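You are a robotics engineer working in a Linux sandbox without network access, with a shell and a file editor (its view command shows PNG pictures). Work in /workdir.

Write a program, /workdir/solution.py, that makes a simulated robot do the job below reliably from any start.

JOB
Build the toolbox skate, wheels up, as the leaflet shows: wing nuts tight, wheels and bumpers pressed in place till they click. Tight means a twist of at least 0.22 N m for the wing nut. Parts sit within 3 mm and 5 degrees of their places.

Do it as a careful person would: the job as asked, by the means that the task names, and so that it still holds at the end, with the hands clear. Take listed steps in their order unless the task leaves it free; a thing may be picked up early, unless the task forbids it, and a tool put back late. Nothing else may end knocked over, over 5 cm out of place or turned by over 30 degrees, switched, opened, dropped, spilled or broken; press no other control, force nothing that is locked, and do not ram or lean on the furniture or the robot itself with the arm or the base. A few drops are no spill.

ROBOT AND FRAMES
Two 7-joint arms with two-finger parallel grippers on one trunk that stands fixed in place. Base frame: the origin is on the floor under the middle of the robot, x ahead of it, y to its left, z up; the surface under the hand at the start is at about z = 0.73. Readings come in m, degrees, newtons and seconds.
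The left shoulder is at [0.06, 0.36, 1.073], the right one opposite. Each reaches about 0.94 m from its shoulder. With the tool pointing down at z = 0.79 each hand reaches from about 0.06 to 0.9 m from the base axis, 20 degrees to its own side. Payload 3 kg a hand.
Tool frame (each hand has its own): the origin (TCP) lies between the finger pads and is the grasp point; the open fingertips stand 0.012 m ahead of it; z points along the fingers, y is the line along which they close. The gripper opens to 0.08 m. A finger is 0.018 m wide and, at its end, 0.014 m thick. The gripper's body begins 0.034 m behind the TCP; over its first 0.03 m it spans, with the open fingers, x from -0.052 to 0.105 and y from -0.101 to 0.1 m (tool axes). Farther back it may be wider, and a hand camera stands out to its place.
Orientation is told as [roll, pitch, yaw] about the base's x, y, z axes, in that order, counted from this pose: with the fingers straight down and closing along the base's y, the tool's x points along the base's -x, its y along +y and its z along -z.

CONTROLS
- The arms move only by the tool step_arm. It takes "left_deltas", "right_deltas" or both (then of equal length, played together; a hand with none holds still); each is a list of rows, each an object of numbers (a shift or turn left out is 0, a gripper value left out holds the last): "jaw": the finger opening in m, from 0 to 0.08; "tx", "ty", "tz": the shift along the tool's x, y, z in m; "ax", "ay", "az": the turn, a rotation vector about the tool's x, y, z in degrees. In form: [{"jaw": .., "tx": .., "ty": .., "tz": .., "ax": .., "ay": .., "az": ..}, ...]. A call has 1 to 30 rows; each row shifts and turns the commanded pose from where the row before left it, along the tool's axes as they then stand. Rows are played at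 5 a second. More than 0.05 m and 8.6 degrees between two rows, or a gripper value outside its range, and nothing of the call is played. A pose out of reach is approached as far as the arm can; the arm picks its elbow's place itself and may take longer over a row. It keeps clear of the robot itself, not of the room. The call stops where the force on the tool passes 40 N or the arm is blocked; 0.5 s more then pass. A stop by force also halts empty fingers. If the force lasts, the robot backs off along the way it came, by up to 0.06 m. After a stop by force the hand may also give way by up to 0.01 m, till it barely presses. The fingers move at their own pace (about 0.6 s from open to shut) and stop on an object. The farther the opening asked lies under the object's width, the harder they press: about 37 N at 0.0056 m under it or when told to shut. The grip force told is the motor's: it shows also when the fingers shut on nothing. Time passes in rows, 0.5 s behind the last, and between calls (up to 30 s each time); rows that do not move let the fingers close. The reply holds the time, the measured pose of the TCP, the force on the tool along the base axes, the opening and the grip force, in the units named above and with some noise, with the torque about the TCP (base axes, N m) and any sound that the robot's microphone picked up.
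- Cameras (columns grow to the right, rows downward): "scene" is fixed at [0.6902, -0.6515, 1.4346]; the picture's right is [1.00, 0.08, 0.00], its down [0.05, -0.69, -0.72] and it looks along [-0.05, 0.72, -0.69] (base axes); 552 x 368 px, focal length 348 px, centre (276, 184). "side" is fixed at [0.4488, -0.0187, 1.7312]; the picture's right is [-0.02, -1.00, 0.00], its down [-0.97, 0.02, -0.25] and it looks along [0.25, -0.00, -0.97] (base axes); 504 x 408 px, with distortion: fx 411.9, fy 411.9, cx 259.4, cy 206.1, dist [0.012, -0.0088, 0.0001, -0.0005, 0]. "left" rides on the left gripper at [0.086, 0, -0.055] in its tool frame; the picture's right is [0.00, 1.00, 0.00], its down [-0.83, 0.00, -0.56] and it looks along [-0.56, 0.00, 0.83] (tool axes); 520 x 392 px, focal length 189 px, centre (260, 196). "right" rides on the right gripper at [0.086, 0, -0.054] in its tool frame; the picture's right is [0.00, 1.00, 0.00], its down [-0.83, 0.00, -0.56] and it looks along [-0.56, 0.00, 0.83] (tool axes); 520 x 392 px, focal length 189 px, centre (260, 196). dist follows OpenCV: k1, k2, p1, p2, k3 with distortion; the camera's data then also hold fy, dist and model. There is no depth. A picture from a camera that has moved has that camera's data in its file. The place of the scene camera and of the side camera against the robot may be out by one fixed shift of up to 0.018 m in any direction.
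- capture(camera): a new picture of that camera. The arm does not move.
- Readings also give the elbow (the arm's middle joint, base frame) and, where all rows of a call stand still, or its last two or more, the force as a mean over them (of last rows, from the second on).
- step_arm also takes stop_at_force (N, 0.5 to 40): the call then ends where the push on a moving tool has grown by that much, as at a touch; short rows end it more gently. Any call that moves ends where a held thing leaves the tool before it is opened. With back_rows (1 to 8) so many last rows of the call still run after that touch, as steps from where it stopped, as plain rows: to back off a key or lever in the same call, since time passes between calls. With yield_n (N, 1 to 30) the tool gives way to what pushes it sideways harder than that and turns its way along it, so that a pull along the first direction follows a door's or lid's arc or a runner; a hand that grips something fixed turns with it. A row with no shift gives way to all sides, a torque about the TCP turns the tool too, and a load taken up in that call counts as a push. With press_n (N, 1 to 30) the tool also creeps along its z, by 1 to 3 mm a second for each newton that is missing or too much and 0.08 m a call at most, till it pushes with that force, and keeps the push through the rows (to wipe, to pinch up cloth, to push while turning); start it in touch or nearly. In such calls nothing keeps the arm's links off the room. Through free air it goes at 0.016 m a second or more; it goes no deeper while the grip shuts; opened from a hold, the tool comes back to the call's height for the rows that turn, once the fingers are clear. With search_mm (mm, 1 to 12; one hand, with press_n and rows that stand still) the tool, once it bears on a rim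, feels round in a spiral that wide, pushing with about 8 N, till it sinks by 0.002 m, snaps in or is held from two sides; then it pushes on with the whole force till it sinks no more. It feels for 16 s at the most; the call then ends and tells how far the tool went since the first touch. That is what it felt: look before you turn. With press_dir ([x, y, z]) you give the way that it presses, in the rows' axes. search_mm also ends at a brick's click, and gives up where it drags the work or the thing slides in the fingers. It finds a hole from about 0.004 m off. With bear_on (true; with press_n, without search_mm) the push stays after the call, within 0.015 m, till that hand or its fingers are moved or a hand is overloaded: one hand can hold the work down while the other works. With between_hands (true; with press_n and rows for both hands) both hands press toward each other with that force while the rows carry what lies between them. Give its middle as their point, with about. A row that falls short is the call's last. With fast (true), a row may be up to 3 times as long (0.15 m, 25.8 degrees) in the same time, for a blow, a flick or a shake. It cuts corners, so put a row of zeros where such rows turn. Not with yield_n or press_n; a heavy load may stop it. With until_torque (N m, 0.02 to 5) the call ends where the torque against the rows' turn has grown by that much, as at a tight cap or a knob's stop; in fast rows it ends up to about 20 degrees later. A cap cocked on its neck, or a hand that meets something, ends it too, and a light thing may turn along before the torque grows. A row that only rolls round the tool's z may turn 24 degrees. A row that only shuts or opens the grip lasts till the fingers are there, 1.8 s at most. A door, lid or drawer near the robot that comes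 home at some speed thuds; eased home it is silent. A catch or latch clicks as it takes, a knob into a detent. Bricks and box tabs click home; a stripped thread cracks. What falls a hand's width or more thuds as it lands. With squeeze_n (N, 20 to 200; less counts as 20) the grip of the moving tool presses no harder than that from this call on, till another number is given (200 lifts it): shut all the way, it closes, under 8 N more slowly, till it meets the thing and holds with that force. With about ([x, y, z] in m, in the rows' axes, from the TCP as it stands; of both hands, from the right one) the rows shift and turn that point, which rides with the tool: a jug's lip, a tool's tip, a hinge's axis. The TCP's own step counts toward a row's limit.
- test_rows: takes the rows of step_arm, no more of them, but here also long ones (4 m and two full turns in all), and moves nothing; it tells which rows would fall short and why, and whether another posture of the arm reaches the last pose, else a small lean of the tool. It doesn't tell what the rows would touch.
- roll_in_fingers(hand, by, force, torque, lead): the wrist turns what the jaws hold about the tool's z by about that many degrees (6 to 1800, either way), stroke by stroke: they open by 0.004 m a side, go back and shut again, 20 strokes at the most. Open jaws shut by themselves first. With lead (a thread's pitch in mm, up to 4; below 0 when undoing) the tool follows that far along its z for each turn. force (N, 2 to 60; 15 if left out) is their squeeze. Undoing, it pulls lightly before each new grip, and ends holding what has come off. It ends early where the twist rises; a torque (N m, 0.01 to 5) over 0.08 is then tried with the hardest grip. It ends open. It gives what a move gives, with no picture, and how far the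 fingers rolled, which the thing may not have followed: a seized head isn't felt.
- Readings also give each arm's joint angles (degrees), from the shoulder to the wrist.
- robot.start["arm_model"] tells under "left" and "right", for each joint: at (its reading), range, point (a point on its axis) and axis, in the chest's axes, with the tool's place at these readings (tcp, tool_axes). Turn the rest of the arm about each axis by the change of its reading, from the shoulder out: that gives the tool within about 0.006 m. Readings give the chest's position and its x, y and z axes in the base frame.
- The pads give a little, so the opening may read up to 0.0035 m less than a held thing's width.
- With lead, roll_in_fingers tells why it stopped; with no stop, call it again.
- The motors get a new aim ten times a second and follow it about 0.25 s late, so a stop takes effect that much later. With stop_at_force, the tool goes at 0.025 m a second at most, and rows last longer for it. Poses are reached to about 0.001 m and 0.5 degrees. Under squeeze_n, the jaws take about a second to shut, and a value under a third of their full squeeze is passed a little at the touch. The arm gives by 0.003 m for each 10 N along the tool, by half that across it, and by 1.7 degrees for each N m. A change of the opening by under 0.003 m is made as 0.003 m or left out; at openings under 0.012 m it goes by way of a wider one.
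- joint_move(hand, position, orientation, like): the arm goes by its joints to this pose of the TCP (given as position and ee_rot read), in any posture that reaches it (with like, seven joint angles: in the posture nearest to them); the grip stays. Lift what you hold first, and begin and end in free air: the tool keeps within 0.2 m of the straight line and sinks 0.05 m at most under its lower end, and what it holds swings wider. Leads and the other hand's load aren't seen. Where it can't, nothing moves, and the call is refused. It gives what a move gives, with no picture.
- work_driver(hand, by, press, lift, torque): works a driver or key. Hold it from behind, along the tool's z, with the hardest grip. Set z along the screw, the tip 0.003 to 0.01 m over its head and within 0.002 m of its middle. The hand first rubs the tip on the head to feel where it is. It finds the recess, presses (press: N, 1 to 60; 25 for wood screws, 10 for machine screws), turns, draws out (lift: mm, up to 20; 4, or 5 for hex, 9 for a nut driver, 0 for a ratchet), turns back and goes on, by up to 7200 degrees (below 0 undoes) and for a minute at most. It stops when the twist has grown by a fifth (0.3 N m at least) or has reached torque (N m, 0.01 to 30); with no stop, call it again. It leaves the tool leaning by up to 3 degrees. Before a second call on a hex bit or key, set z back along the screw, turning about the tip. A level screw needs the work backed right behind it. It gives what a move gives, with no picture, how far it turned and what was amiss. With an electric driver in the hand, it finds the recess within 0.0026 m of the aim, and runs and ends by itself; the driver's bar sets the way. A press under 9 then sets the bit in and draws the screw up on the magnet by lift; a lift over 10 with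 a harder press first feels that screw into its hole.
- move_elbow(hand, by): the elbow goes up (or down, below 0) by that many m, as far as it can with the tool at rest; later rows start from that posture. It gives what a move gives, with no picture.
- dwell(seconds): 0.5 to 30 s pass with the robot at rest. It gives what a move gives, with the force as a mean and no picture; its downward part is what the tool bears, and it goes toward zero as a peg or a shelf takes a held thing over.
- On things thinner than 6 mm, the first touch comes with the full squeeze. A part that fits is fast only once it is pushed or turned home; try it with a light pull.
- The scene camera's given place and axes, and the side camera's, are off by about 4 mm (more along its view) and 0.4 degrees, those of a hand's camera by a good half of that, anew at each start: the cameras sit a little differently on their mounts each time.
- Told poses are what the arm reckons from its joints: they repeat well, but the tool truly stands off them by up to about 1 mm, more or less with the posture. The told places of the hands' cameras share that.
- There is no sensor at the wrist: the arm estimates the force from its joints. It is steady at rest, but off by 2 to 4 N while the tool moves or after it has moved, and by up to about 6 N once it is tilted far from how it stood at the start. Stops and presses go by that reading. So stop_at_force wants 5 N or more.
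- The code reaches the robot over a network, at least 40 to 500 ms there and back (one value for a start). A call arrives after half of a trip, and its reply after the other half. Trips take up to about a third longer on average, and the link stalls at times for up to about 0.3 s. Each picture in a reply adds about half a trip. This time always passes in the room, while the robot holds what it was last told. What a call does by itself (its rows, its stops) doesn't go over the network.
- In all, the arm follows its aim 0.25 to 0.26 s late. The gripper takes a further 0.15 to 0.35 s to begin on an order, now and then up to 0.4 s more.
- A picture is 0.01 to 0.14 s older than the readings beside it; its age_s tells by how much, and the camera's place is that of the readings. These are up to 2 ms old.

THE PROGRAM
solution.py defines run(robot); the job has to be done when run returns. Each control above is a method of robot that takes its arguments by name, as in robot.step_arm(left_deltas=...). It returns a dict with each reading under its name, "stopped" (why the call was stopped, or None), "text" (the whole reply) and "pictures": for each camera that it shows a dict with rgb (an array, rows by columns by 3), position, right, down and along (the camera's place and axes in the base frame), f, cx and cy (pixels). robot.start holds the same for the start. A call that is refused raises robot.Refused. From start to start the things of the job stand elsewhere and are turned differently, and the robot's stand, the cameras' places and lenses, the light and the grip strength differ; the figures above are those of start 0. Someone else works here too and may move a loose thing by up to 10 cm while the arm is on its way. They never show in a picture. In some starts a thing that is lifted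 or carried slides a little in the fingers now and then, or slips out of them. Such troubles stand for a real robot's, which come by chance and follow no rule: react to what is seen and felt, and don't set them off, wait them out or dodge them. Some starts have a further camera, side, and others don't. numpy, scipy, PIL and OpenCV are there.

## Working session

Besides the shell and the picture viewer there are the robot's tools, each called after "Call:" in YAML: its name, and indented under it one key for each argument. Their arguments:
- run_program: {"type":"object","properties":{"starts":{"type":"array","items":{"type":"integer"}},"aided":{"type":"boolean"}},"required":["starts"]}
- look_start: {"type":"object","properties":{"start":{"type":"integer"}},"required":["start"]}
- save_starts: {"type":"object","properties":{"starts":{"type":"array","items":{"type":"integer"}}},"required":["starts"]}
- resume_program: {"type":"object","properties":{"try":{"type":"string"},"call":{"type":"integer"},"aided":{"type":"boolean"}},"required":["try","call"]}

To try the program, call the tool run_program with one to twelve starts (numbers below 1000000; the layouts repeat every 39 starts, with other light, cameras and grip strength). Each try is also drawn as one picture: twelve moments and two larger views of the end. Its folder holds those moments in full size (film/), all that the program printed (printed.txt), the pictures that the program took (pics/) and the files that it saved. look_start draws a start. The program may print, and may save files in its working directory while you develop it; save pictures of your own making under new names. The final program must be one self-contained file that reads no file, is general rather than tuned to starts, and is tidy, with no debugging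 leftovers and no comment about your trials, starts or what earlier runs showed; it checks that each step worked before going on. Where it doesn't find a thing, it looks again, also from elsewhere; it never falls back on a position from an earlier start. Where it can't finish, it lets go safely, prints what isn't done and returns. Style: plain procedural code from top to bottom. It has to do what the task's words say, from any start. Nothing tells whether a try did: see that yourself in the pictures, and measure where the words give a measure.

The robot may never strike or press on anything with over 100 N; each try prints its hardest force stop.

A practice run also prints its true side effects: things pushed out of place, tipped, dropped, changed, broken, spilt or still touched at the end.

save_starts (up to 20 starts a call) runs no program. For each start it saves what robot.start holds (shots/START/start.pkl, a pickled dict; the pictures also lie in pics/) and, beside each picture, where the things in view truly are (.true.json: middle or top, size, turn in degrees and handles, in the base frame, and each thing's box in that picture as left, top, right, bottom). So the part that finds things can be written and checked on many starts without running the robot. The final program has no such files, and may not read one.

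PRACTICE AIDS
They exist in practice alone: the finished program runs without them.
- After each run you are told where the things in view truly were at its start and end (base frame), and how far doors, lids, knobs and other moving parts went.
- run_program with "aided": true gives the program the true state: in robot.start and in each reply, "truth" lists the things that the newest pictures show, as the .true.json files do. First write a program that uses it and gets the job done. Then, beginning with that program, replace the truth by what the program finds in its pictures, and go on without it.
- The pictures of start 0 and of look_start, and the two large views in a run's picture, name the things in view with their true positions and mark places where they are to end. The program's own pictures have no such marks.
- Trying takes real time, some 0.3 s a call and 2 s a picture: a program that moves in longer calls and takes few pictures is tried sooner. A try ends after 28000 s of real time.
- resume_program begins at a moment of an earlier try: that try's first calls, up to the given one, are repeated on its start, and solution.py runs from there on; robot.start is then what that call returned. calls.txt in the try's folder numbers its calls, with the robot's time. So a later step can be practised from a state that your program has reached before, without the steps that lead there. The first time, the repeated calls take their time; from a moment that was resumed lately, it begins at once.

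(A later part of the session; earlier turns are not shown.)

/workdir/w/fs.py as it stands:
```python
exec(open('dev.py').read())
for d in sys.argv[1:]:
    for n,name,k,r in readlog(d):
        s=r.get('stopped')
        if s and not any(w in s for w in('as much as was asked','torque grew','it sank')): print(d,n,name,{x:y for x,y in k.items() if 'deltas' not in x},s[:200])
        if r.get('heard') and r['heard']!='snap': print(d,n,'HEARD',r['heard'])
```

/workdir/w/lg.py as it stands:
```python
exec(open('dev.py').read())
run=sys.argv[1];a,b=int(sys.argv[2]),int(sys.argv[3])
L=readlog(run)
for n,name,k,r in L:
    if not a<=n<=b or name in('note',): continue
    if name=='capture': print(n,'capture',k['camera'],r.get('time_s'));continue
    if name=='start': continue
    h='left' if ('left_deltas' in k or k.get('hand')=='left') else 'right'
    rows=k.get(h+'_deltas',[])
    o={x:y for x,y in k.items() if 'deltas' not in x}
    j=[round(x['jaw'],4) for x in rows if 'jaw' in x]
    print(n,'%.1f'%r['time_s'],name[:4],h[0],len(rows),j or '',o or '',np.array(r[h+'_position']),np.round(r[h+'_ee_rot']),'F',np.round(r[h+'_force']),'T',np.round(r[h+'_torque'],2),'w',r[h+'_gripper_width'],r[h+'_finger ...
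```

Call:
run_program:
  starts: [176,177,179,181,191,193,196,198]

```text
start 176: the program ran to its end; ended at 1712 s after 636 calls; force stops 2, the hardest at 42 N; side effects: none; picture: runs/043_start176/film.png
truly, at the start (base frame, m): wheel fork middle [0.486, 0.338, 0.751], turned 2.0 degrees; wheel fork middle [0.755, 0.373, 0.751], turned -133.0 degrees; wheel fork middle [0.754, 0.464, 0.751], turned 74.0 degrees; wheel fork middle [0.597, 0.475, 0.751], turned -97.0 degrees; wing nut middle [0.61, -0.195, 0.739], turned -22.0 degrees; wing nut middle [0.666, -0.217, 0.739], turned -131.0 degrees; wing nut middle [0.69, -0.138, 0.739], turned -131.0 degrees; wing nut middle [0.498, -0.109, 0.739], turned -16.0 degrees; skate wheel middle [0.567, 0.36, 0.75], turned -73.0 degrees; skate wheel middle [0.458, 0.112, 0.75], turned 15.0 degrees; skate wheel middle [0.81, 0.005, 0.749], turned -8.0 degrees; skate wheel middle [0.436, -0.019, 0.75], turned -104.0 degrees; corner bumper middle [0.81, -0.156, 0.737], turned -167.0 degrees; corner bumper middle [0.501, -0.175, 0.737], turned 17.0 degrees; corner bumper middle [0.68, -0.3, 0.737], turned 4.0 degrees; corner bumper middle [0.88, -0.248, 0.737], turned -91.0 degrees
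truly, at the end (base frame, m): wheel fork middle [0.555, 0.175, 0.759], turned -1.0 degrees; wheel fork middle [0.639, 0.001, 0.759], turned -180.0 degrees; wheel fork middle [0.637, 0.175, 0.759], turned 1.0 degrees; wheel fork middle [0.556, 0.001, 0.759], turned -180.0 degrees; wing nut middle [0.556, 0.033, 0.751], turned -11.0 degrees; wing nut middle [0.638, 0.033, 0.751], turned 179.0 degrees; wing nut middle [0.555, 0.143, 0.751], turned 120.0 degrees; wing nut middle [0.637, 0.143, 0.751], turned 28.0 degrees; skate wheel middle [0.556, -0.025, 0.773], turned 1.0 degrees; skate wheel middle [0.637, 0.201, 0.774], turned -1.0 degrees; skate wheel middle [0.555, 0.201, 0.773], turned 179.0 degrees; skate wheel middle [0.639, -0.025, 0.773], turned 0.0 degrees; corner bumper middle [0.533, 0.246, 0.745], turned 178.0 degrees; corner bumper middle [0.659, 0.247, 0.745], turned -55.0 degrees; corner bumper middle [0.661, -0.069, 0.745], turned -89.0 degrees; corner bumper middle [0.535, -0.07, 0.745], turned -133.0 degrees
Trying again: the fork is not where it was seen.
Trying again: practice drop.
Trying again: practice drop.
Trying again: practice drop.
Trying again: practice drop.
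Trying again: practice drop.
Trying again: practice drop.
Trying again: practice drop.
Trying again: practice drop.
Trying again: the bumper did not click.
Trying again: practice drop.
{'fork': 4, 'wing nut': 4, 'wheel': 4, 'bumper': 4} failures 11

start 177: the program ran to its end; ended at 1862 s after 613 calls; force stops 1, the hardest at 41 N; side effects: none; picture: runs/043_start177/film.png
truly, at the start (base frame, m): wheel fork middle [0.67, 0.089, 0.751], turned -96.0 degrees; wheel fork middle [0.648, 0.193, 0.751], turned 19.0 degrees; wheel fork middle [0.441, 0.058, 0.751], turned -55.0 degrees; wheel fork middle [0.89, 0.217, 0.751], turned 89.0 degrees; wing nut middle [0.436, -0.384, 0.739], turned 141.0 degrees; wing nut middle [0.513, -0.559, 0.739], turned -83.0 degrees; wing nut middle [0.379, -0.359, 0.739], turned 3.0 degrees; wing nut middle [0.515, -0.415, 0.739], turned 145.0 degrees; skate wheel middle [0.741, -0.125, 0.756], turned -145.0 degrees; skate wheel middle [0.428, -0.135, 0.75], turned 161.0 degrees; skate wheel middle [0.592, -0.437, 0.75], turned -42.0 degrees; skate wheel middle [0.701, -0.377, 0.75], turned -93.0 degrees; corner bumper middle [0.431, -0.237, 0.737], turned -96.0 degrees; corner bumper middle [0.715, -0.524, 0.737], turned -141.0 degrees; corner bumper middle [0.61, -0.533, 0.737], turned 22.0 degrees; corner bumper middle [0.767, -0.309, 0.737], turned 3.0 degrees
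truly, at the end (base frame, m): wheel fork middle [0.556, -0.072, 0.759], turned -1.0 degrees; wheel fork middle [0.553, -0.246, 0.759], turned 178.0 degrees; wheel fork middle [0.634, -0.248, 0.759], turned 179.0 degrees; wheel fork middle [0.637, -0.073, 0.759], turned -1.0 degrees; wing nut middle [0.637, -0.106, 0.751], turned -38.0 degrees; wing nut middle [0.635, -0.216, 0.751], turned 78.0 degrees; wing nut middle [0.553, -0.214, 0.751], turned 122.0 degrees; wing nut middle [0.555, -0.104, 0.751], turned 109.0 degrees; skate wheel middle [0.552, -0.272, 0.773], turned -1.0 degrees; skate wheel middle [0.633, -0.274, 0.773], turned 0.0 degrees; skate wheel middle [0.638, -0.047, 0.773], turned 0.0 degrees; skate wheel middle [0.556, -0.046, 0.773], turned 179.0 degrees; corner bumper middle [0.535, -0.001, 0.745], turned 7.0 degrees; corner bumper middle [0.661, -0.003, 0.745], turned 39.0 degrees; corner bumper middle [0.529, -0.317, 0.745], turned 6.0 degrees; corner bumper middle [0.655, -0.319, 0.745], turned -86.0 degrees
Trying again: practice drop.
Trying again: practice drop.
Trying again: practice drop.
Trying again: practice drop.
Trying again: practice drop.
Trying again: practice drop.
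Trying again: practice drop.
Trying again: practice drop.
Trying again: practice drop.
{'fork': 4, 'wing nut': 4, 'wheel': 4, 'bumper': 4} failures 9

start 179: the program ran to its end; ended at 1873 s after 653 calls; force stops 0; side effects: none; picture: runs/043_start179/film.png
truly, at the start (base frame, m): wheel fork middle [0.75, 0.369, 0.751], turned -86.0 degrees; wheel fork middle [0.679, 0.521, 0.751], turned -96.0 degrees; wheel fork middle [0.917, 0.44, 0.751], turned -129.0 degrees; wheel fork middle [0.793, 0.525, 0.751], turned 100.0 degrees; wing nut middle [0.74, -0.241, 0.739], turned 29.0 degrees; wing nut middle [0.501, -0.171, 0.739], turned 2.0 degrees; wing nut middle [0.656, -0.065, 0.739], turned 178.0 degrees; wing nut middle [0.857, -0.257, 0.739], turned 119.0 degrees; skate wheel middle [0.553, 0.236, 0.75], turned 120.0 degrees; skate wheel middle [0.807, 0.195, 0.749], turned 176.0 degrees; skate wheel middle [0.846, 0.31, 0.75], turned 40.0 degrees; skate wheel middle [0.84, -0.048, 0.75], turned 92.0 degrees; corner bumper middle [0.576, 0.038, 0.737], turned -106.0 degrees; corner bumper middle [0.531, -0.058, 0.737], turned 99.0 degrees; corner bumper middle [0.673, -0.204, 0.737], turned -60.0 degrees; corner bumper middle [0.9, -0.196, 0.737], turned -78.0 degrees
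truly, at the end (base frame, m): wheel fork middle [0.654, 0.227, 0.759], turned 0.0 degrees; wheel fork middle [0.736, 0.053, 0.759], turned 180.0 degrees; wheel fork middle [0.653, 0.053, 0.759], turned 179.0 degrees; wheel fork middle [0.736, 0.228, 0.759], turned 0.0 degrees; wing nut middle [0.654, 0.085, 0.751], turned 131.0 degrees; wing nut middle [0.736, 0.085, 0.751], turned -42.0 degrees; wing nut middle [0.736, 0.195, 0.751], turned -157.0 degrees; wing nut middle [0.654, 0.195, 0.751], turned 0.0 degrees; skate wheel middle [0.653, 0.027, 0.773], turned 179.0 degrees; skate wheel middle [0.736, 0.027, 0.773], turned 1.0 degrees; skate wheel middle [0.736, 0.254, 0.773], turned 0.0 degrees; skate wheel middle [0.654, 0.253, 0.773], turned 0.0 degrees; corner bumper middle [0.758, 0.298, 0.745], turned 30.0 degrees; corner bumper middle [0.632, 0.299, 0.745], turned 143.0 degrees; corner bumper middle [0.631, -0.017, 0.745], turned -75.0 degrees; corner bumper middle [0.757, -0.018, 0.745], turned -3.0 degrees
Trying again: practice drop.
Trying again: practice drop.
Trying again: stopped in row 12 (left hand): the held thing left the tool; the commanded pose is now the measured one.
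Trying again: practice drop.
Trying again: the fork is not where it was seen.
Trying again: practice drop.
Trying again: practice drop.
Trying again: practice drop.
Trying again: practice drop.
Trying again: practice drop.
Trying again: practice drop.
Trying again: stopped in row 5 (left hand): the held thing left the tool; the commanded pose is now the measured one.
Trying again: the wheel is not where it was seen.
{'fork': 4, 'wing nut': 4, 'wheel': 4, 'bumper': 4} failures 13

start 181: the program ran to its end; ended at 1680 s after 649 calls; force stops 0; side effects: none; picture: runs/043_start181/film.png
truly, at the start (base frame, m): wheel fork middle [0.694, 0.31, 0.751], turned -170.0 degrees; wheel fork middle [0.592, 0.287, 0.751], turned 96.0 degrees; wheel fork middle [0.743, 0.108, 0.751], turned 87.0 degrees; wheel fork middle [0.718, 0.202, 0.751], turned 69.0 degrees; wing nut middle [0.499, -0.295, 0.739], turned -115.0 degrees; wing nut middle [0.447, -0.191, 0.739], turned 7.0 degrees; wing nut middle [0.661, -0.273, 0.739], turned 173.0 degrees; wing nut middle [0.378, -0.406, 0.739], turned -141.0 degrees; skate wheel middle [0.892, 0.253, 0.75], turned -142.0 degrees; skate wheel middle [0.748, -0.399, 0.75], turned -76.0 degrees; skate wheel middle [0.512, 0.194, 0.75], turned -6.0 degrees; skate wheel middle [0.559, -0.384, 0.75], turned -113.0 degrees; corner bumper middle [0.781, -0.304, 0.737], turned -5.0 degrees; corner bumper middle [0.851, -0.412, 0.737], turned -171.0 degrees; corner bumper middle [0.66, -0.432, 0.737], turned -93.0 degrees; corner bumper middle [0.416, -0.257, 0.737], turned -81.0 degrees
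truly, at the end (base frame, m): wheel fork middle [0.553, -0.146, 0.759], turned -180.0 degrees; wheel fork middle [0.635, -0.145, 0.759], turned 180.0 degrees; wheel fork middle [0.553, 0.029, 0.759], turned 0.0 degrees; wheel fork middle [0.635, 0.029, 0.759], turned 0.0 degrees; wing nut middle [0.635, -0.113, 0.751], turned -69.0 degrees; wing nut middle [0.553, -0.114, 0.751], turned 139.0 degrees; wing nut middle [0.553, -0.004, 0.751], turned -65.0 degrees; wing nut middle [0.635, -0.003, 0.751], turned 131.0 degrees; skate wheel middle [0.634, 0.055, 0.773], turned 1.0 degrees; skate wheel middle [0.553, 0.055, 0.773], turned 180.0 degrees; skate wheel middle [0.553, -0.172, 0.773], turned 0.0 degrees; skate wheel middle [0.635, -0.171, 0.773], turned 0.0 degrees; corner bumper middle [0.657, -0.216, 0.745], turned 52.0 degrees; corner bumper middle [0.657, 0.1, 0.745], turned 83.0 degrees; corner bumper middle [0.531, 0.099, 0.745], turned -34.0 degrees; corner bumper middle [0.531, -0.217, 0.745], turned -77.0 degrees
Trying again: practice drop.
Trying again: the fork is not where it was seen.
Trying again: practice drop.
Trying again: practice drop.
Trying again: practice drop.
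Trying again: practice drop.
Trying again: practice drop.
Trying again: practice drop.
Trying again: practice drop.
Trying again: practice drop.
{'fork': 4, 'wing nut': 4, 'wheel': 4, 'bumper': 4} failures 10

start 191: the program ran to its end; ended at 2372 s after 953 calls; force stops 1, the hardest at 40 N; side effects: none; picture: runs/043_start191/film.png
truly, at the start (base frame, m): wheel fork middle [0.46, 0.246, 0.751], turned -149.0 degrees; wheel fork middle [0.503, 0.384, 0.751], turned 54.0 degrees; wheel fork middle [0.864, 0.348, 0.751], turned 31.0 degrees; wheel fork middle [0.71, 0.35, 0.751], turned -48.0 degrees; wing nut middle [0.672, -0.165, 0.739], turned 40.0 degrees; wing nut middle [0.672, -0.349, 0.739], turned 53.0 degrees; wing nut middle [0.911, -0.207, 0.739], turned -52.0 degrees; wing nut middle [0.401, 0.022, 0.739], turned -5.0 degrees; skate wheel middle [0.656, 0.442, 0.75], turned -62.0 degrees; skate wheel middle [0.742, 0.232, 0.75], turned -94.0 degrees; skate wheel middle [0.872, -0.287, 0.75], turned -56.0 degrees; skate wheel middle [0.516, -0.252, 0.75], turned -133.0 degrees; corner bumper middle [0.484, -0.169, 0.737], turned 0.0 degrees; corner bumper middle [0.741, -0.301, 0.737], turned 56.0 degrees; corner bumper middle [0.593, -0.223, 0.737], turned 157.0 degrees; corner bumper middle [0.47, -0.363, 0.737], turned 83.0 degrees
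truly, at the end (base frame, m): wheel fork middle [0.637, -0.047, 0.759], turned 180.0 degrees; wheel fork middle [0.555, 0.127, 0.759], turned 0.0 degrees; wheel fork middle [0.555, -0.047, 0.759], turned 180.0 degrees; wheel fork middle [0.637, 0.127, 0.759], turned 0.0 degrees; wing nut middle [0.555, -0.015, 0.751], turned 151.0 degrees; wing nut middle [0.637, -0.015, 0.751], turned -33.0 degrees; wing nut middle [0.977, -0.217, 0.739], turned -50.0 degrees; wing nut middle [0.555, 0.095, 0.751], turned -25.0 degrees; skate wheel middle [0.656, 0.442, 0.75], turned -62.0 degrees; skate wheel middle [0.742, 0.232, 0.75], turned -94.0 degrees; skate wheel middle [0.872, -0.287, 0.75], turned -56.0 degrees; skate wheel middle [0.516, -0.252, 0.75], turned -133.0 degrees; corner bumper middle [0.484, -0.169, 0.737], turned 0.0 degrees; corner bumper middle [0.741, -0.301, 0.737], turned 56.0 degrees; corner bumper middle [0.593, -0.223, 0.737], turned 157.0 degrees; corner bumper middle [0.47, -0.363, 0.737], turned 83.0 degrees
Trying again: practice drop.
Trying again: the wing nut is not where it was seen.
Trying again: practice drop.
Trying again: practice drop.
Trying again: the grip does not suit the wing nut as it lies.
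Trying again: practice drop.
Trying again: practice drop.
Trying again: practice drop.
Not done: 1 of the 4 wing nuts are not mounted.
Not done: 4 of the 4 wheels are not mounted.
Not done: 4 of the 4 bumpers are not mounted.
{'fork': 4, 'wing nut': 3, 'wheel': 0, 'bumper': 0} failures 15

start 193: the program ran to its end; ended at 4765 s after 1484 calls; force stops 4, the hardest at 51 N; side effects: none; picture: runs/043_start193/film.png
truly, at the start (base frame, m): wheel fork middle [0.379, 0.112, 0.751], turned -49.0 degrees; wheel fork middle [0.519, 0.383, 0.751], turned -98.0 degrees; wheel fork middle [0.673, 0.412, 0.751], turned 95.0 degrees; wheel fork middle [0.551, 0.29, 0.751], turned 106.0 degrees; wing nut middle [0.654, -0.189, 0.739], turned -16.0 degrees; wing nut middle [0.454, -0.055, 0.739], turned 169.0 degrees; wing nut middle [0.775, -0.231, 0.739], turned 17.0 degrees; wing nut middle [0.475, -0.116, 0.739], turned -155.0 degrees; skate wheel middle [0.842, 0.31, 0.75], turned 99.0 degrees; skate wheel middle [0.424, 0.009, 0.75], turned -111.0 degrees; skate wheel middle [0.668, 0.295, 0.75], turned -25.0 degrees; skate wheel middle [0.732, -0.104, 0.749], turned -53.0 degrees; corner bumper middle [0.614, -0.352, 0.737], turned 118.0 degrees; corner bumper middle [0.382, -0.167, 0.737], turned 39.0 degrees; corner bumper middle [0.718, -0.246, 0.737], turned -20.0 degrees; corner bumper middle [0.642, -0.244, 0.737], turned -60.0 degrees
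truly, at the end (base frame, m): wheel fork middle [0.637, -0.05, 0.759], turned 179.0 degrees; wheel fork middle [0.481, 0.117, 0.751], turned -142.0 degrees; wheel fork middle [0.64, 0.124, 0.759], turned -1.0 degrees; wheel fork middle [0.558, 0.126, 0.759], turned -1.0 degrees; wing nut middle [0.558, 0.093, 0.751], turned 126.0 degrees; wing nut middle [0.556, -0.017, 0.751], turned 0.0 degrees; wing nut middle [0.638, -0.018, 0.751], turned -5.0 degrees; wing nut middle [0.639, 0.092, 0.751], turned -123.0 degrees; skate wheel middle [0.412, 0.02, 0.75], turned -20.0 degrees; skate wheel middle [0.64, 0.15, 0.773], turned -2.0 degrees; skate wheel middle [0.559, 0.152, 0.773], turned 179.0 degrees; skate wheel middle [0.637, -0.076, 0.773], turned -1.0 degrees; corner bumper middle [0.614, -0.352, 0.737], turned 118.0 degrees; corner bumper middle [0.382, -0.167, 0.737], turned 39.0 degrees; corner bumper middle [0.718, -0.246, 0.737], turned -20.0 degrees; corner bumper middle [0.642, -0.244, 0.737], turned -60.0 degrees
Trying again: practice drop.
Trying again: practice drop.
Trying again: practice drop.
Trying again: practice drop.
Trying again: the fork is not where it was seen.
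Trying again: practice drop.
Trying again: practice drop.
Trying again: practice drop.
Trying again: practice drop.
Trying again: the jaws missed the wing nut.
Trying again: the fingers met something over the wing nut.
Trying again: the fingers met something over the wing nut.
Trying again: the fingers met something over the wing nut.
Trying again: the grip does not suit the wing nut as it lies.
Trying again: the jaws missed the wing nut.
Trying again: the fingers met something over the wing nut.
Trying again: the jaws missed the wing nut.
Trying again: the fingers met something over the wing nut.
Trying again: the fingers met something over the wing nut.
Trying again: the fingers met something over the wing nut.
Trying again: the fingers met something over the wing nut.
Trying again: the fingers met something over the wing nut.
Trying again: the fingers met something over the wing nut.
Trying again: the fingers met something over the wing nut.
Trying again: the wing nut is not where it was seen.
Trying again: the wing nut is not where it was seen.
Trying again: the wing nut is not where it was seen.
Trying again: the wing nut is not where it was seen.
Trying again: the wing nut is not where it was seen.
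Trying again: the wing nut is not where it was seen.
Trying again: practice drop.
Trying again: the wheel did not click.
Trying again: the wheel did not click.
Trying again: the wheel did not click.
Trying again: the wheel did not click.
Trying again: the wheel did not click.
Trying again: stopped in row 9 (left hand): the force on the tool passed its limit at 40 N (the readings are from after the stop); the commanded pose is now the measured one.
Trying again: the wheel did not click.
Trying again: the wheel did not click.
Trying again: the wheel did not click.
too many failures
{'fork': 4, 'wing nut': 4, 'wheel': 3, 'bumper': 0} failures 41

start 196: the program ran to its end; ended at 2160 s after 741 calls; force stops 0; side effects: none; picture: runs/043_start196/film.png
truly, at the start (base frame, m): wheel fork middle [0.808, 0.243, 0.751], turned -165.0 degrees; wheel fork middle [0.49, 0.289, 0.751], turned -172.0 degrees; wheel fork middle [0.387, -0.007, 0.751], turned -180.0 degrees; wheel fork middle [0.619, 0.287, 0.751], turned -125.0 degrees; wing nut middle [0.642, -0.271, 0.739], turned -120.0 degrees; wing nut middle [0.692, -0.34, 0.739], turned 166.0 degrees; wing nut middle [0.462, -0.289, 0.739], turned -174.0 degrees; wing nut middle [0.63, -0.46, 0.739], turned 179.0 degrees; skate wheel middle [0.628, 0.174, 0.75], turned 85.0 degrees; skate wheel middle [0.731, 0.143, 0.75], turned -174.0 degrees; skate wheel middle [0.472, 0.04, 0.75], turned -134.0 degrees; skate wheel middle [0.735, -0.237, 0.75], turned 83.0 degrees; corner bumper middle [0.466, -0.16, 0.737], turned -116.0 degrees; corner bumper middle [0.809, -0.436, 0.737], turned -48.0 degrees; corner bumper middle [0.526, -0.41, 0.737], turned 116.0 degrees; corner bumper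 middle [0.552, -0.275, 0.737], turned -50.0 degrees
truly, at the end (base frame, m): wheel fork middle [0.552, -0.146, 0.759], turned 179.0 degrees; wheel fork middle [0.633, -0.148, 0.759], turned 179.0 degrees; wheel fork middle [0.555, 0.028, 0.759], turned -1.0 degrees; wheel fork middle [0.637, 0.026, 0.759], turned -1.0 degrees; wing nut middle [0.554, -0.004, 0.751], turned 150.0 degrees; wing nut middle [0.636, -0.006, 0.751], turned 166.0 degrees; wing nut middle [0.552, -0.114, 0.751], turned -37.0 degrees; wing nut middle [0.634, -0.116, 0.751], turned 134.0 degrees; skate wheel middle [0.552, -0.172, 0.773], turned -1.0 degrees; skate wheel middle [0.638, 0.052, 0.773], turned -1.0 degrees; skate wheel middle [0.556, 0.054, 0.773], turned -1.0 degrees; skate wheel middle [0.633, -0.174, 0.773], turned 179.0 degrees; corner bumper middle [0.528, -0.217, 0.745], turned -164.0 degrees; corner bumper middle [0.534, 0.099, 0.745], turned -36.0 degrees; corner bumper middle [0.66, 0.097, 0.745], turned -161.0 degrees; corner bumper middle [0.654, -0.219, 0.745], turned -32.0 degrees
Trying again: the fork is not where it was seen.
Trying again: practice drop.
Trying again: practice drop.
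Trying again: practice drop.
Trying again: the grip does not suit the wing nut as it lies.
Trying again: practice drop.
Trying again: practice drop.
Trying again: practice drop.
Trying again: practice drop.
Trying again: practice drop.
Trying again: practice drop.
{'fork': 4, 'wing nut': 4, 'wheel': 4, 'bumper': 4} failures 11

start 198: the program ran to its end; ended at 1656 s after 588 calls; force stops 0; side effects: none; picture: runs/043_start198/film.png
truly, at the start (base frame, m): wheel fork middle [0.492, 0.035, 0.751], turned -91.0 degrees; wheel fork middle [0.581, 0.242, 0.751], turned 39.0 degrees; wheel fork middle [0.947, 0.308, 0.751], turned 167.0 degrees; wheel fork middle [0.681, 0.289, 0.751], turned 143.0 degrees; wing nut middle [0.839, -0.184, 0.739], turned 137.0 degrees; wing nut middle [0.506, -0.104, 0.739], turned -49.0 degrees; wing nut middle [0.843, -0.381, 0.739], turned -176.0 degrees; wing nut middle [0.722, -0.217, 0.739], turned 156.0 degrees; skate wheel middle [0.805, 0.249, 0.75], turned 2.0 degrees; skate wheel middle [0.857, 0.155, 0.749], turned 79.0 degrees; skate wheel middle [0.855, -0.007, 0.756], turned -2.0 degrees; skate wheel middle [0.621, -0.265, 0.75], turned -19.0 degrees; corner bumper middle [0.545, -0.042, 0.737], turned 36.0 degrees; corner bumper middle [0.775, -0.404, 0.737], turned 90.0 degrees; corner bumper middle [0.794, -0.265, 0.737], turned 18.0 degrees; corner bumper middle [0.552, -0.255, 0.737], turned -169.0 degrees
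truly, at the end (base frame, m): wheel fork middle [0.736, 0.076, 0.759], turned 0.0 degrees; wheel fork middle [0.736, -0.098, 0.759], turned -180.0 degrees; wheel fork middle [0.654, -0.098, 0.759], turned -180.0 degrees; wheel fork middle [0.654, 0.076, 0.759], turned 0.0 degrees; wing nut middle [0.736, 0.045, 0.751], turned 168.0 degrees; wing nut middle [0.736, -0.065, 0.751], turned -74.0 degrees; wing nut middle [0.654, -0.066, 0.751], turned -55.0 degrees; wing nut middle [0.654, 0.044, 0.751], turned 135.0 degrees; skate wheel middle [0.735, 0.102, 0.773], turned -1.0 degrees; skate wheel middle [0.654, 0.102, 0.773], turned 0.0 degrees; skate wheel middle [0.654, -0.124, 0.773], turned -180.0 degrees; skate wheel middle [0.736, -0.124, 0.773], turned -180.0 degrees; corner bumper middle [0.758, 0.148, 0.745], turned 166.0 degrees; corner bumper middle [0.632, 0.147, 0.745], turned -165.0 degrees; corner bumper middle [0.758, -0.168, 0.745], turned -23.0 degrees; corner bumper middle [0.632, -0.169, 0.745], turned -94.0 degrees
Trying again: practice drop.
Trying again: practice drop.
Trying again: practice drop.
Trying again: practice drop.
Trying again: practice drop.
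Trying again: practice drop.
Trying again: practice drop.
Trying again: practice drop.
Trying again: practice drop.
{'fork': 4, 'wing nut': 4, 'wheel': 4, 'bumper': 4} failures 9
```

```bash
cd /workdir; grep -n -E "PLAN|FAILED|LOOK|TIPPED|spot|tumbled|refind" runs/043_start191/notes.txt | cut -c1-120 | awk '/wing nut/{f=1} f' | head -60
```

```text
51:91 210s PLAN wing nut right None 86 19.70 [0.912 -0.206 0.739]
54:95 242s refind wing nut 0.00 [-7.1 -3.5 0.0] 1.12
55:95 242s FAILED the wing nut is not where it was seen
56:99 249s spot wing nut [0.758 -0.063 0.739] 0.15
57:105 261s tumbled 0.10 0.19 [768.6 -60.5 768.0] 123.28
58:105 261s spot wing nut [0.753 -0.078 0.739] 0.19
59:111 276s tumbled 0.10 0.19 [747.0 -76.0 750.4] 103.10
60:111 276s spot wing nut [0.775 -0.093 0.739] 0.25
65:119 293s tumbled 0.10 0.14 [775.4 -78.5 735.7] 140.00
66:119 293s spot wing nut [0.735 -0.090 0.739] 0.28
67:125 308s tumbled 0.13 0.19 [731.7 -80.1 739.8] 118.52
68:125 308s PLAN wing nut right 1 0 2.28 [0.672 -0.349 0.739]
69:127 318s refind wing nut 0.84 [0.2 1.1 0.0] 0.43
95:172 459s PLAN wing nut right 2 0 2.55 [0.401 0.023 0.739]
96:174 463s refind wing nut 0.81 [-0.2 -0.3 -0.0] 0.75
119:215 587s PLAN wing nut right None 30 6.56 [0.673 -0.164 0.739]
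120:217 592s refind wing nut 0.82 [-0.6 0.7 0.0] 0.65
122:220 602s TIPPED wing nut 19 [412.9 20.9 744.9]
123:220 602s FAILED practice drop
124:225 611s spot wing nut [0.423 0.002 0.739] 0.79
125:225 611s spot wing nut [0.575 0.102 0.739] 0.18
128:232 623s tumbled 0.11 0.25 [562.6 97.2 757.1] 90.96
129:232 623s spot wing nut [0.565 0.087 0.759] 0.26
132:240 641s tumbled 0.24 0.79 [555.3 95.2 752.2] 0.60
133:240 641s PLAN wing nut left 3 0 2.97 [0.422 0.004 0.740]
136:244 657s refind wing nut 0.76 [0.4 -1.0 -0.0] 0.21
138:247 665s TIPPED wing nut 11 [554.6 -15.1 764.3]
139:247 665s FAILED practice drop
140:252 673s spot wing nut [0.510 -0.040 0.739] 0.72
143:259 688s tumbled 0.69 0.72 [510.3 -39.8 740.1] 0.61
144:259 688s spot wing nut [0.655 -0.020 0.749] 0.31
145:265 704s tumbled 0.09 0.15 [645.4 -12.8 746.3] 110.87
146:265 704s spot wing nut [0.733 -0.078 0.739] 0.23
149:272 720s tumbled 0.11 0.19 [734.1 -78.4 738.7] 70.34
150:272 720s spot wing nut [0.730 -0.018 0.739] 0.14
151:278 735s tumbled 0.13 0.15 [735.5 -4.5 741.0] 31.50
152:278 735s PLAN wing nut left None 13 8.72 [0.510 -0.040 0.740]
153:280 745s refind wing nut 0.66 [0.9 -0.3 0.0] 1.21
154:280 745s FAILED the grip does not suit the wing nut as it lies
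155:280 745s PLAN wing nut left None 20 13.45 [0.511 -0.040 0.740]
156:282 754s refind wing nut 0.71 [-0.9 -0.5 0.0] 1.17
160:290 772s PLAN wing nut left 3 0 2.44 [0.413 -0.038 0.739]
161:292 776s refind wing nut 0.79 [1.3 0.8 0.0] 0.38
163:295 784s TIPPED wing nut 7 [555.1 -14.5 763.7]
164:295 784s FAILED practice drop
165:300 792s spot wing nut [0.513 -0.020 0.739] 0.48
166:306 806s tumbled 0.42 0.72 [511.1 -20.4 742.0] 19.83
167:306 806s spot wing nut [0.655 -0.020 0.749] 0.39
172:314 824s tumbled 0.09 0.14 [649.2 -12.8 747.2] 66.12
173:314 824s spot wing nut [0.733 -0.078 0.739] 0.24
174:320 839s tumbled 0.12 0.22 [738.1 -78.3 736.5] 70.27
175:320 839s spot wing nut [0.730 -0.028 0.739] 0.13
178:327 856s tumbled 0.11 0.14 [735.9 -15.6 745.0] 61.48
179:327 856s PLAN wing nut left None 7 15.28 [0.511 -0.020 0.742]
180:330 870s refind wing nut 0.74 [0.2 -0.1 -0.0] 1.20
182:334 878s TIPPED wing nut 5 [469.3 -4.0 749.8]
183:334 878s FAILED practice drop
184:339 887s spot wing nut [0.490 -0.015 0.739] 0.71
185:339 887s spot wing nut [0.570 0.097 0.739] 0.19
186:345 900s tumbled 0.11 0.21 [563.2 87.7 749.3] 97.62
```

```bash
cd /workdir; grep -v -E "elbow|unwind|unwound|stroke" runs/043_start193/notes.txt | cut -c1-150 | awk '/TIPPED wing nut/{n++} n>=1' | grep -v -E "in hand|deck \[" | sed -n '1,120p'
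```

```text
260 845s TIPPED wing nut 16 [636.8 95.2 762.7]
260 845s FAILED practice drop
266 857s spot wing nut [0.645 0.075 0.749] 0.49
273 875s tumbled 0.35 0.77 [643.9 74.3 751.1] 21.99
273 875s PLAN wing nut right None 37 7.69 [0.644 0.074 0.751]
275 890s refind wing nut 0.75 [0.4 -0.1 0.1] 3.33
278 898s grip wing nut 14.80 39.40 [0.2 0.2 0.6]
282 910s set down wing nut True 1.80
283 912s PLAN wing nut right 2 0 1.90 [0.413 0.142 0.739]
285 917s refind wing nut 0.55 [1.3 0.5 0.0] 12.83
288 925s grip wing nut 15.70 39.80 [0.4 0.4 0.8]
289 931s TIPPED wing nut 19 [542.1 96.6 767.7]
289 931s FAILED practice drop
295 943s spot wing nut [0.525 0.100 0.749] 0.69
302 961s tumbled 0.72 0.76 [522.6 100.1 748.8] 0.81
302 961s PLAN wing nut right 2 0 3.49 [0.523 0.100 0.749]
304 969s refind wing nut 0.74 [-0.3 -0.2 0.0] 0.59
306 975s grip wing nut 15.70 39.80 [0.1 0.5 0.6]
312 991s nut over 11.10
313 992s nut turned stopped in row 2 (right hand): the force on the tool passed its limit  10.80 [0.4 1.9 -0.8]
314 994s pulled 8.40 [1.3 0.7 -0.9]
321 1004s nut over 11.74
322 1014s search [2.5 -0.6 9.4] stopped in row 1 (right hand): it sank and bears again, or is held fro 
323 1020s nut turned None 8.94 [-3.7 0.3 4.5]
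324 1022s pulled 0.00 [1.9 6.4 -11.8]
353 1137s tight 0.85
355 1140s seat wing nut 0.80 [-0.1 0.9 0.0]
355 1140s PLAN wing nut left 3 0 2.17 [0.475 -0.116 0.740]
360 1158s refind wing nut 0.77 [0.1 -0.2 -0.0] 0.10
362 1164s grip wing nut 15.90 39.50 [0.0 0.7 -0.5]
363 1171s TIPPED wing nut 22 [554.1 -15.2 763.5]
363 1171s FAILED practice drop
368 1180s spot wing nut [0.553 -0.038 0.749] 0.27
374 1195s tumbled 0.22 0.69 [549.9 -38.7 749.4] 128.10
374 1195s PLAN wing nut right None 86 64.22 [0.550 -0.039 0.749]
378 1239s refind wing nut 0.81 [-0.4 1.0 0.3] 1.68
381 1246s grip wing nut 0.00 28.90 [0.1 -1.0 -0.4]
382 1249s FAILED the jaws missed the wing nut
386 1257s spot wing nut [0.648 -0.018 0.759] 0.69
393 1272s tumbled 0.60 0.76 [636.6 -14.1 752.4] 1.24
393 1272s spot wing nut [0.543 -0.048 0.739] 0.22
399 1288s tumbled 0.19 0.64 [543.5 -52.1 750.8] 113.20
399 1288s PLAN wing nut right None 87 9.73 [0.544 -0.052 0.751]
401 1320s refind wing nut 0.78 [-0.0 -0.4 0.0] 0.36
403 1327s grip wing nut 39.40 38.50 [0.8 -0.2 0.5]
407 1338s set down wing nut False 5.58
414 1359s spot wing nut [0.420 0.107 0.739] 0.23
421 1377s tumbled 0.18 0.69 [416.5 106.8 737.6] 124.93
421 1377s PLAN wing nut left 3 0 2.31 [0.453 -0.054 0.740]
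423 1385s refind wing nut 0.76 [0.1 -0.4 -0.0] 0.35
425 1390s grip wing nut 15.90 40.10 [0.6 0.1 0.2]
427 1398s deck pushed? 0.58 0.70 [-1.0 -1.4 0.3] 0.68
430 1404s nut over 8.21
431 1409s nut turned None 8.01 [-4.9 1.4 5.3]
432 1411s pulled 0.20 [0.1 -3.9 -11.7]
461 1524s tight 1.60
463 1526s seat wing nut 0.78 [0.3 -0.2 0.0]
463 1526s PLAN wing nut left None 88 60.96 [0.417 0.107 0.738]
465 1559s refind wing nut 0.64 [-0.1 0.3 -0.0] 2.79
467 1564s met [-0.4 1.4 30.6] [0.4 -2.0 0.0]
468 1565s FAILED the fingers met something over the wing nut
472 1573s spot wing nut [0.558 0.087 0.759] 0.50
480 1592s tumbled 0.00 0.14 [561.5 89.9 739.4] 63.17
480 1592s spot wing nut [0.420 0.107 0.739] 0.26
486 1610s tumbled 0.21 0.70 [416.7 107.1 737.5] 124.87
486 1610s PLAN wing nut left None 89 61.31 [0.417 0.107 0.737]
488 1643s refind wing nut 0.62 [-0.5 -0.3 -0.0] 3.12
490 1648s met [-1.0 -0.3 2.1] [-0.4 -0.8 0.8]
491 1650s FAILED the fingers met something over the wing nut
495 1658s spot wing nut [0.565 -0.015 0.759] 0.60
503 1677s tumbled 0.22 0.68 [553.8 -17.0 752.4] 3.54
503 1677s spot wing nut [0.563 0.082 0.759] 0.51
510 1697s tumbled 0.28 0.77 [555.4 93.1 752.2] 1.85
510 1697s spot wing nut [0.420 0.107 0.739] 0.27
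516 1714s tumbled 0.20 0.56 [416.6 106.9 737.5] 124.80
516 1714s PLAN wing nut left None 90 60.96 [0.417 0.107 0.737]
518 1752s refind wing nut 0.54 [-0.1 0.4 -0.0] 1.28
520 1758s met [0.3 1.2 2.9] [0.1 -0.5 -0.3]
521 1759s FAILED the fingers met something over the wing nut
525 1768s spot wing nut [0.565 -0.013 0.759] 0.61
533 1786s tumbled 0.23 0.69 [553.7 -17.0 752.2] 1.85
533 1786s spot wing nut [0.563 0.082 0.759] 0.53
540 1806s tumbled 0.30 0.73 [555.5 92.9 752.1] 2.19
540 1806s spot wing nut [0.420 0.107 0.739] 0.29
546 1824s tumbled 0.19 0.56 [416.7 106.7 737.6] 124.41
546 1824s PLAN wing nut left None 91 61.04 [0.417 0.107 0.738]
548 1862s refind wing nut 0.60 [-0.4 0.3 -0.0] 3.50
548 1862s FAILED the grip does not suit the wing nut as it lies
548 1862s PLAN wing nut left None 92 61.40 [0.416 0.107 0.738]
550 1894s refind wing nut 0.58 [0.1 0.1 -0.0] 0.41
552 1901s grip wing nut 0.00 31.00 [0.3 0.1 2.1]
553 1903s FAILED the jaws missed the wing nut
557 1911s spot wing nut [0.565 -0.015 0.759] 0.67
565 1931s tumbled 0.53 0.69 [553.7 -16.9 752.1] 0.27
565 1931s spot wing nut [0.570 0.077 0.749] 0.50
571 1948s tumbled 0.06 0.25 [561.7 84.8 747.3] 109.13
571 1948s spot wing nut [0.403 0.105 0.739] 0.26
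577 1966s tumbled 0.22 0.71 [401.3 102.3 738.9] 89.67
577 1966s PLAN wing nut left None 93 22.42 [0.401 0.102 0.739]
579 1999s refind wing nut 0.69 [-0.2 0.1 -0.0] 0.11
583 2007s grip wing nut 7.50 39.90 [1.4 -0.3 1.4]
586 2014s set down wing nut False 4.14
591 2025s spot wing nut [0.415 0.127 0.739] 0.20
597 2040s tumbled 0.18 0.70 [411.9 125.0 743.0] 89.74
597 2040s PLAN wing nut left None 81 13.10 [0.412 0.125 0.743]
599 2049s refind wing nut 0.66 [0.0 -0.1 -0.1] 1.16
600 2052s met [-0.7 -0.4 30.9] [-0.1 -0.7 0.4]
601 2054s FAILED the fingers met something over the wing nut
605 2062s spot wing nut [0.565 -0.015 0.759] 0.62
612 2075s tumbled 0.00 0.67 [553.4 -17.1 751.5] 2.73
612 2075s spot wing nut [0.563 0.082 0.759] 0.60
618 2090s tumbled 0.57 0.69 [555.3 92.9 752.0] 1.36
618 2090s spot wing nut [0.415 0.125 0.739] 0.29
624 2105s tumbled 0.20 0.68 [412.4 125.3 743.0] 90.83
624 2105s PLAN wing nut right None 84 15.33 [0.412 0.125 0.743]
628 2122s refind wing nut 0.65 [-0.0 0.6 -0.0] 2.00
632 2133s grip wing nut 0.00 30.70 [-1.1 0.0 -1.4]
633 2136s FAILED the jaws missed the wing nut
638 2150s spot wing nut [0.435 0.145 0.739] 0.50
645 2168s tumbled 0.37 0.69 [433.2 144.6 744.0] 0.95
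```

```bash
cd /workdir; grep -E "LOOK|spot|tumbled" runs/043_start191/notes.txt | cut -c1-100 | awk '/LOOK/{f=1} f' | head -24; sed -n '/"wing nut"/,+8p' src/a_shapes.py | head -30; cd w; python3 fs.py 043_start176 043_start177 043_start191 043_start193 | cut -c1-190 | grep -v HEARD; python3 lg.py 043_start193 465 467;  python3 lg.py 043_start193 599 600
```

```text
442 1143s LOOK
459 1176s spot wing nut [0.610 -0.413 0.739] 0.37
466 1193s tumbled 0.20 0.32 [606.3 -421.9 732.9] 63.65
466 1193s spot wing nut [0.538 -0.470 0.739] 0.30
472 1208s tumbled 0.21 0.21 [531.7 -470.9 748.8] 70.66
472 1208s spot wing nut [0.530 -0.418 0.739] 0.43
478 1223s tumbled 0.19 0.30 [539.4 -418.2 737.3] 78.45
478 1223s spot wing nut [0.533 -0.455 0.739] 0.31
484 1239s tumbled 0.10 0.21 [537.8 -463.7 749.8] 109.37
484 1239s spot wing nut [0.735 0.160 0.739] 0.27
491 1260s tumbled 0.07 0.11 [736.9 161.9 735.3] 86.92
491 1260s spot wing nut [0.775 0.160 0.739] 0.25
498 1277s tumbled 0.10 0.21 [775.7 160.2 739.1] 117.10
498 1277s spot wing nut [0.530 -0.438 0.739] 0.28
505 1298s tumbled 0.19 0.18 [534.1 -440.5 773.5] 129.76
505 1298s spot wing nut [0.778 -0.078 0.739] 0.20
512 1317s tumbled 0.11 0.19 [774.9 -78.6 742.0] 120.64
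512 1317s LOOK
530 1358s spot wing nut [0.735 -0.080 0.739] 0.25
538 1373s tumbled 0.08 0.16 [738.0 -82.5 740.8] 66.42
538 1373s spot wing nut [0.595 -0.440 0.739] 0.19
547 1396s tumbled 0.18 0.15 [600.8 -430.7 764.4] 119.83
547 1396s spot wing nut [0.775 0.107 0.739] 0.15
554 1414s tumbled 0.13 0.09 [785.0 113.5 748.0] 108.25
KINDS = ("fork", "wing nut", "wheel", "bumper")
inv = np.linalg.inv
norm = np.linalg.norm

# What is known of the robot and the room; filled in as the job goes on.
state = {}


class Failed(Exception):
    "wing nut": nut_shape(),
    "wheel": wheel_shape(),
    "bumper": bumper_shape(),
    "deck": deck_shape(),
    "tray": shape([box((-28, 28), (-130, 130), (0, 5))]
                  + [box((16 * k, 28 * k), (-130, 130), (5, 12)) for k in (1, -1)], step=5),
    "leaflet": leaflet_shape(),
}

043_start176 243 step_arm {'press_n': 6} stopped in row 17 (right hand): the force on the tool passed its limit at 40 N (the readings are from after the stop); the commanded pose is now the 
043_start176 538 step_arm {'stop_at_force': 38} stopped in row 18 (left hand): the force on the tool passed its limit at 42 N (the readings are from after the stop); the commanded pose is no
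043_start177 391 step_arm {} stopped in row 1 (right hand): the force on the tool passed its limit at 41 N (the readings are from after the stop); the commanded pose is now the measured one
043_start191 182 step_arm {'stop_at_force': 6} stopped in row 5 (right hand): the force on the tool passed its limit at 40 N (the readings are from after the stop); the commanded pose is now
043_start193 211 step_arm {'press_n': 6} stopped in row 22 (right hand): the force on the tool passed its limit at 40 N (the readings are from after the stop); the commanded pose is now the 
043_start193 313 step_arm {'press_n': 6} stopped in row 2 (right hand): the force on the tool passed its limit at 40 N (the readings are from after the stop); the commanded pose is now the m
043_start193 582 step_arm {} stopped in row 1 (left hand): the force on the tool passed its limit at 51 N (the readings are from after the stop); the commanded pose is now the measured one
043_start193 1335 step_arm {} stopped in row 9 (left hand): the force on the tool passed its limit at 40 N (the readings are from after the stop); the commanded pose is now the measured one
465 capture left None
466 1561.5 step l 1   [0.4169 0.108  0.7965] [   2.   27. -148.] F [ 0. -2. -0.] T [ 0.17 -0.03  0.01] w 0.0516 0.1 J   
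467 1563.8 step l 10  {'stop_at_force': 10} [0.4175 0.1084 0.7771] [   2.   27. -148.] F [ 0. -2.  0.] T [ 0.15  0.01 -0.01] w 0.0516 0.2 J  stopped in row 6 (left hand): the force on the tool changed by as much as was asked; the c 
599 capture left None
600 2052.3 step l 12  {'stop_at_force': 10} [0.4098 0.1235 0.7813] [   0.   20. -147.] F [-0. -1.  0.] T [ 0.05  0.06 -0.02] w 0.047 0.0 J  stopped in row 8 (left hand): the force on the tool changed by as much as was asked; the c 
```

```bash
cd /workdir; cat src/a_shapes.py | sed -n '60,200p'
```

```text
def distance(a, b):
    return norm(a[..., :3, 3] - b[..., :3, 3], axis=-1)


def angle(a, b):
    trace = (a[..., :3, :3] * b[..., :3, :3]).sum((-1, -2))
    return np.degrees(np.arccos(np.clip((trace - 1) / 2, -1, 1)))


def yaw_of(pose):
    return np.degrees(np.arctan2(pose[1, 0], pose[0, 0]))


def tilt_of(poses):
    """How far the z axis is from pointing up (degrees)."""
    return np.degrees(np.arccos(np.clip(poses[..., 2, 2], -1, 1)))


def unit(vectors):
    return vectors / np.maximum(norm(vectors, axis=-1, keepdims=True), 1e-12)


DOWN = frame(pitch=180)


# ---------------------------------------------------------------- shapes

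def box(x, y, z):
    return np.array([(i, j, k) for i in x for j in y for k in z], float)


def prism(outline, y):
    return np.array([(x, j, z) for x, z in outline for j in y], float)


def ring(radius, z, centre=(0, 0), n=24):
    a = np.arange(n) * 2 * np.pi / n
    return np.c_[centre[0] + radius * np.cos(a), centre[1] + radius * np.sin(a), np.full(n, z)]


def lathe(profile, centre=(0, 0), n=24):
    return np.vstack([ring(radius, z, centre, n) for radius, z in profile])


def shape(solids, marks=(), step=1.5):
    """A body of convex solids, with its edges sampled. Marks are (closed line, normal's z) on its faces."""
    solids = [np.array(corners, float) * MM for corners in solids]
    edges, planes = [], []
    for corners in solids:
        hull = ConvexHull(corners)
        planes.append(np.unique(hull.equations.round(6), axis=0))
        for i, triangle in enumerate(hull.simplices):
            for k, j in enumerate(hull.neighbors[i]):
                first, second = hull.equations[i, :3], hull.equations[j, :3]
                if j > i and first @ second < 0.9999:
                    edges.append((*corners[np.delete(triangle, k)], first, second, first @ second < 0.7))
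    for line, up in marks:
        line = np.array(line, float) * MM
        edges += [(a, b, (0, 0, up), (0, 0, up), True) for a, b in zip(line, np.roll(line, 1, axis=0))]
    samples = []
    for a, b, first, second, sharp in edges:
        length = norm(b - a) / (step * MM)
        n = max(1, round(length))
        samples += [np.r_[a + (b - a) * (i + 0.5) / n, unit(b - a), first, second, sharp, length / n]
                    for i in range(n)]
    samples = np.array(samples)
    touched = sum((samples[:, :3] @ p[:, :3].T + p[:, 3]).max(1) < 0.05 * MM for p in planes)
    corners = np.vstack(solids)
    return dict(solids=solids, planes=planes, samples=samples[touched < 2], corners=corners,
                middle=(corners.min(0) + corners.max(0)) / 2)


def fork_shape():
    """Origin: under the axle, at the locating hole; x points away from the tail."""
    solids = [box((-72, 20), (-18, 18), (0, 3.5))]
    for side in (1, -1):
        cheek = (side * 14.8, side * 18)
        solids.append(prism([(-20, 3.5), (20, 3.5), (15, 30.5), (-15, 30.5)], cheek))
        for k in (1, -1):
            prong = [(15, 30.5), (11, 43), (7, 43), (4.5, 39.8), (4.5, 30.5)]
            solids.append(prism([(k * x, z) for x, z in prong], cheek))
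    return shape(solids, [(ring(4.55, z, (x, 0), 16), up) for x in (0, -58) for z, up in ((3.5, 1), (0, -1))], 2)


def nut_shape():
    """Origin: the middle of the foot; the wings lie along x."""
    wing = [(8.4, 0.6), (17.4, 11.4), (16.9, 18.4), (12.25, 18.6), (6.1, 9)]
    solids = [lathe([(8.3, 0), (8.3, 9.5)])] + [prism([(k * x, z) for x, z in wing], (-1.55, 1.55)) for k in (1, -1)]
    return shape(solids, [(ring(4.4, 9.5, n=16), 1), (ring(4.4, 0, n=16), -1)], 1.2)


def wheel_shape():
    """Origin: the middle; the axle lies along z."""
    tread = [(22 + 3 * np.cos(a), k * (8 + 3 * np.sin(a))) for a in np.radians([0, 30, 60, 90]) for k in (1, -1)]
    solids = [lathe(tread, n=48), lathe([(3.75, -20), (3.75, 20)], n=12)]
    return shape(solids, [(ring(17.7, k * 11.2, n=36), k) for k in (1, -1)], 2.5)


def bumper_shape():
    """Origin: the middle; either face may be up."""
    body = lathe([(14, -7), (17, -4.5), (17, 4.5), (14, 7)], n=48)
    return shape([body], [(ring(5.35, 7 * k, n=16), k) for k in (1, -1)], 2)


def deck_shape():
    """Origin: the middle of the top; the long side lies along y."""
    corners = [(i, j) for i in (1, -1) for j in (1, -1)]
    solids = [np.vstack([lathe([(12, 0), (12, -4)], (63 * i, 158 * j)) for i, j in corners])]
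    for i, j in corners:
        for x, y, radius, height in ((41, 55, 4, 13.5), (41, 113, 3.5, 8.3), (63, 158, 5, 12.3)):
            solids.append(lathe([(radius, 0), (radius, height - 1), (radius - 1, height)], (i * x, j * y), 12))
    return shape(solids, step=2.5)


def leaflet_shape():
    """Origin: the middle of the lower edge; x runs up the sheet. The marks are its panels and a dark drawing."""
    panels = [(8, 139, -201, -49.5), (8, 139, 101, 201), (139, 269, -201, -101), (139, 269, 0, 101), (37, 93, -192, -58)]
    marks = [([(a, c, 0), (b, c, 0), (b, d, 0), (a, d, 0)], 1) for a, b, c, d in panels]
    return shape([box((0, 299), (-210, 210), (-1, 0))], marks, 6)


SHAPES = {
    "fork": fork_shape(),
    "wing nut": nut_shape(),
    "wheel": wheel_shape(),
    "bumper": bumper_shape(),
    "deck": deck_shape(),
    "tray": shape([box((-28, 28), (-130, 130), (0, 5))]
                  + [box((16 * k, 28 * k), (-130, 130), (5, 12)) for k in (1, -1)], step=5),
    "leaflet": leaflet_shape(),
}


def resting(kind, roll=0, pitch=0, height=0):
    """The pose of a part that rests, turned like this, on the table at the base frame's origin."""
    pose = frame(roll=roll, pitch=pitch)
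    middle = apply(pose, SHAPES[kind]["middle"])
    lowest = apply(pose, SHAPES[kind]["corners"])[:, 2].min()
    return shifted(pose, (-middle[0], -middle[1], TABLE + height * MM - lowest))
```

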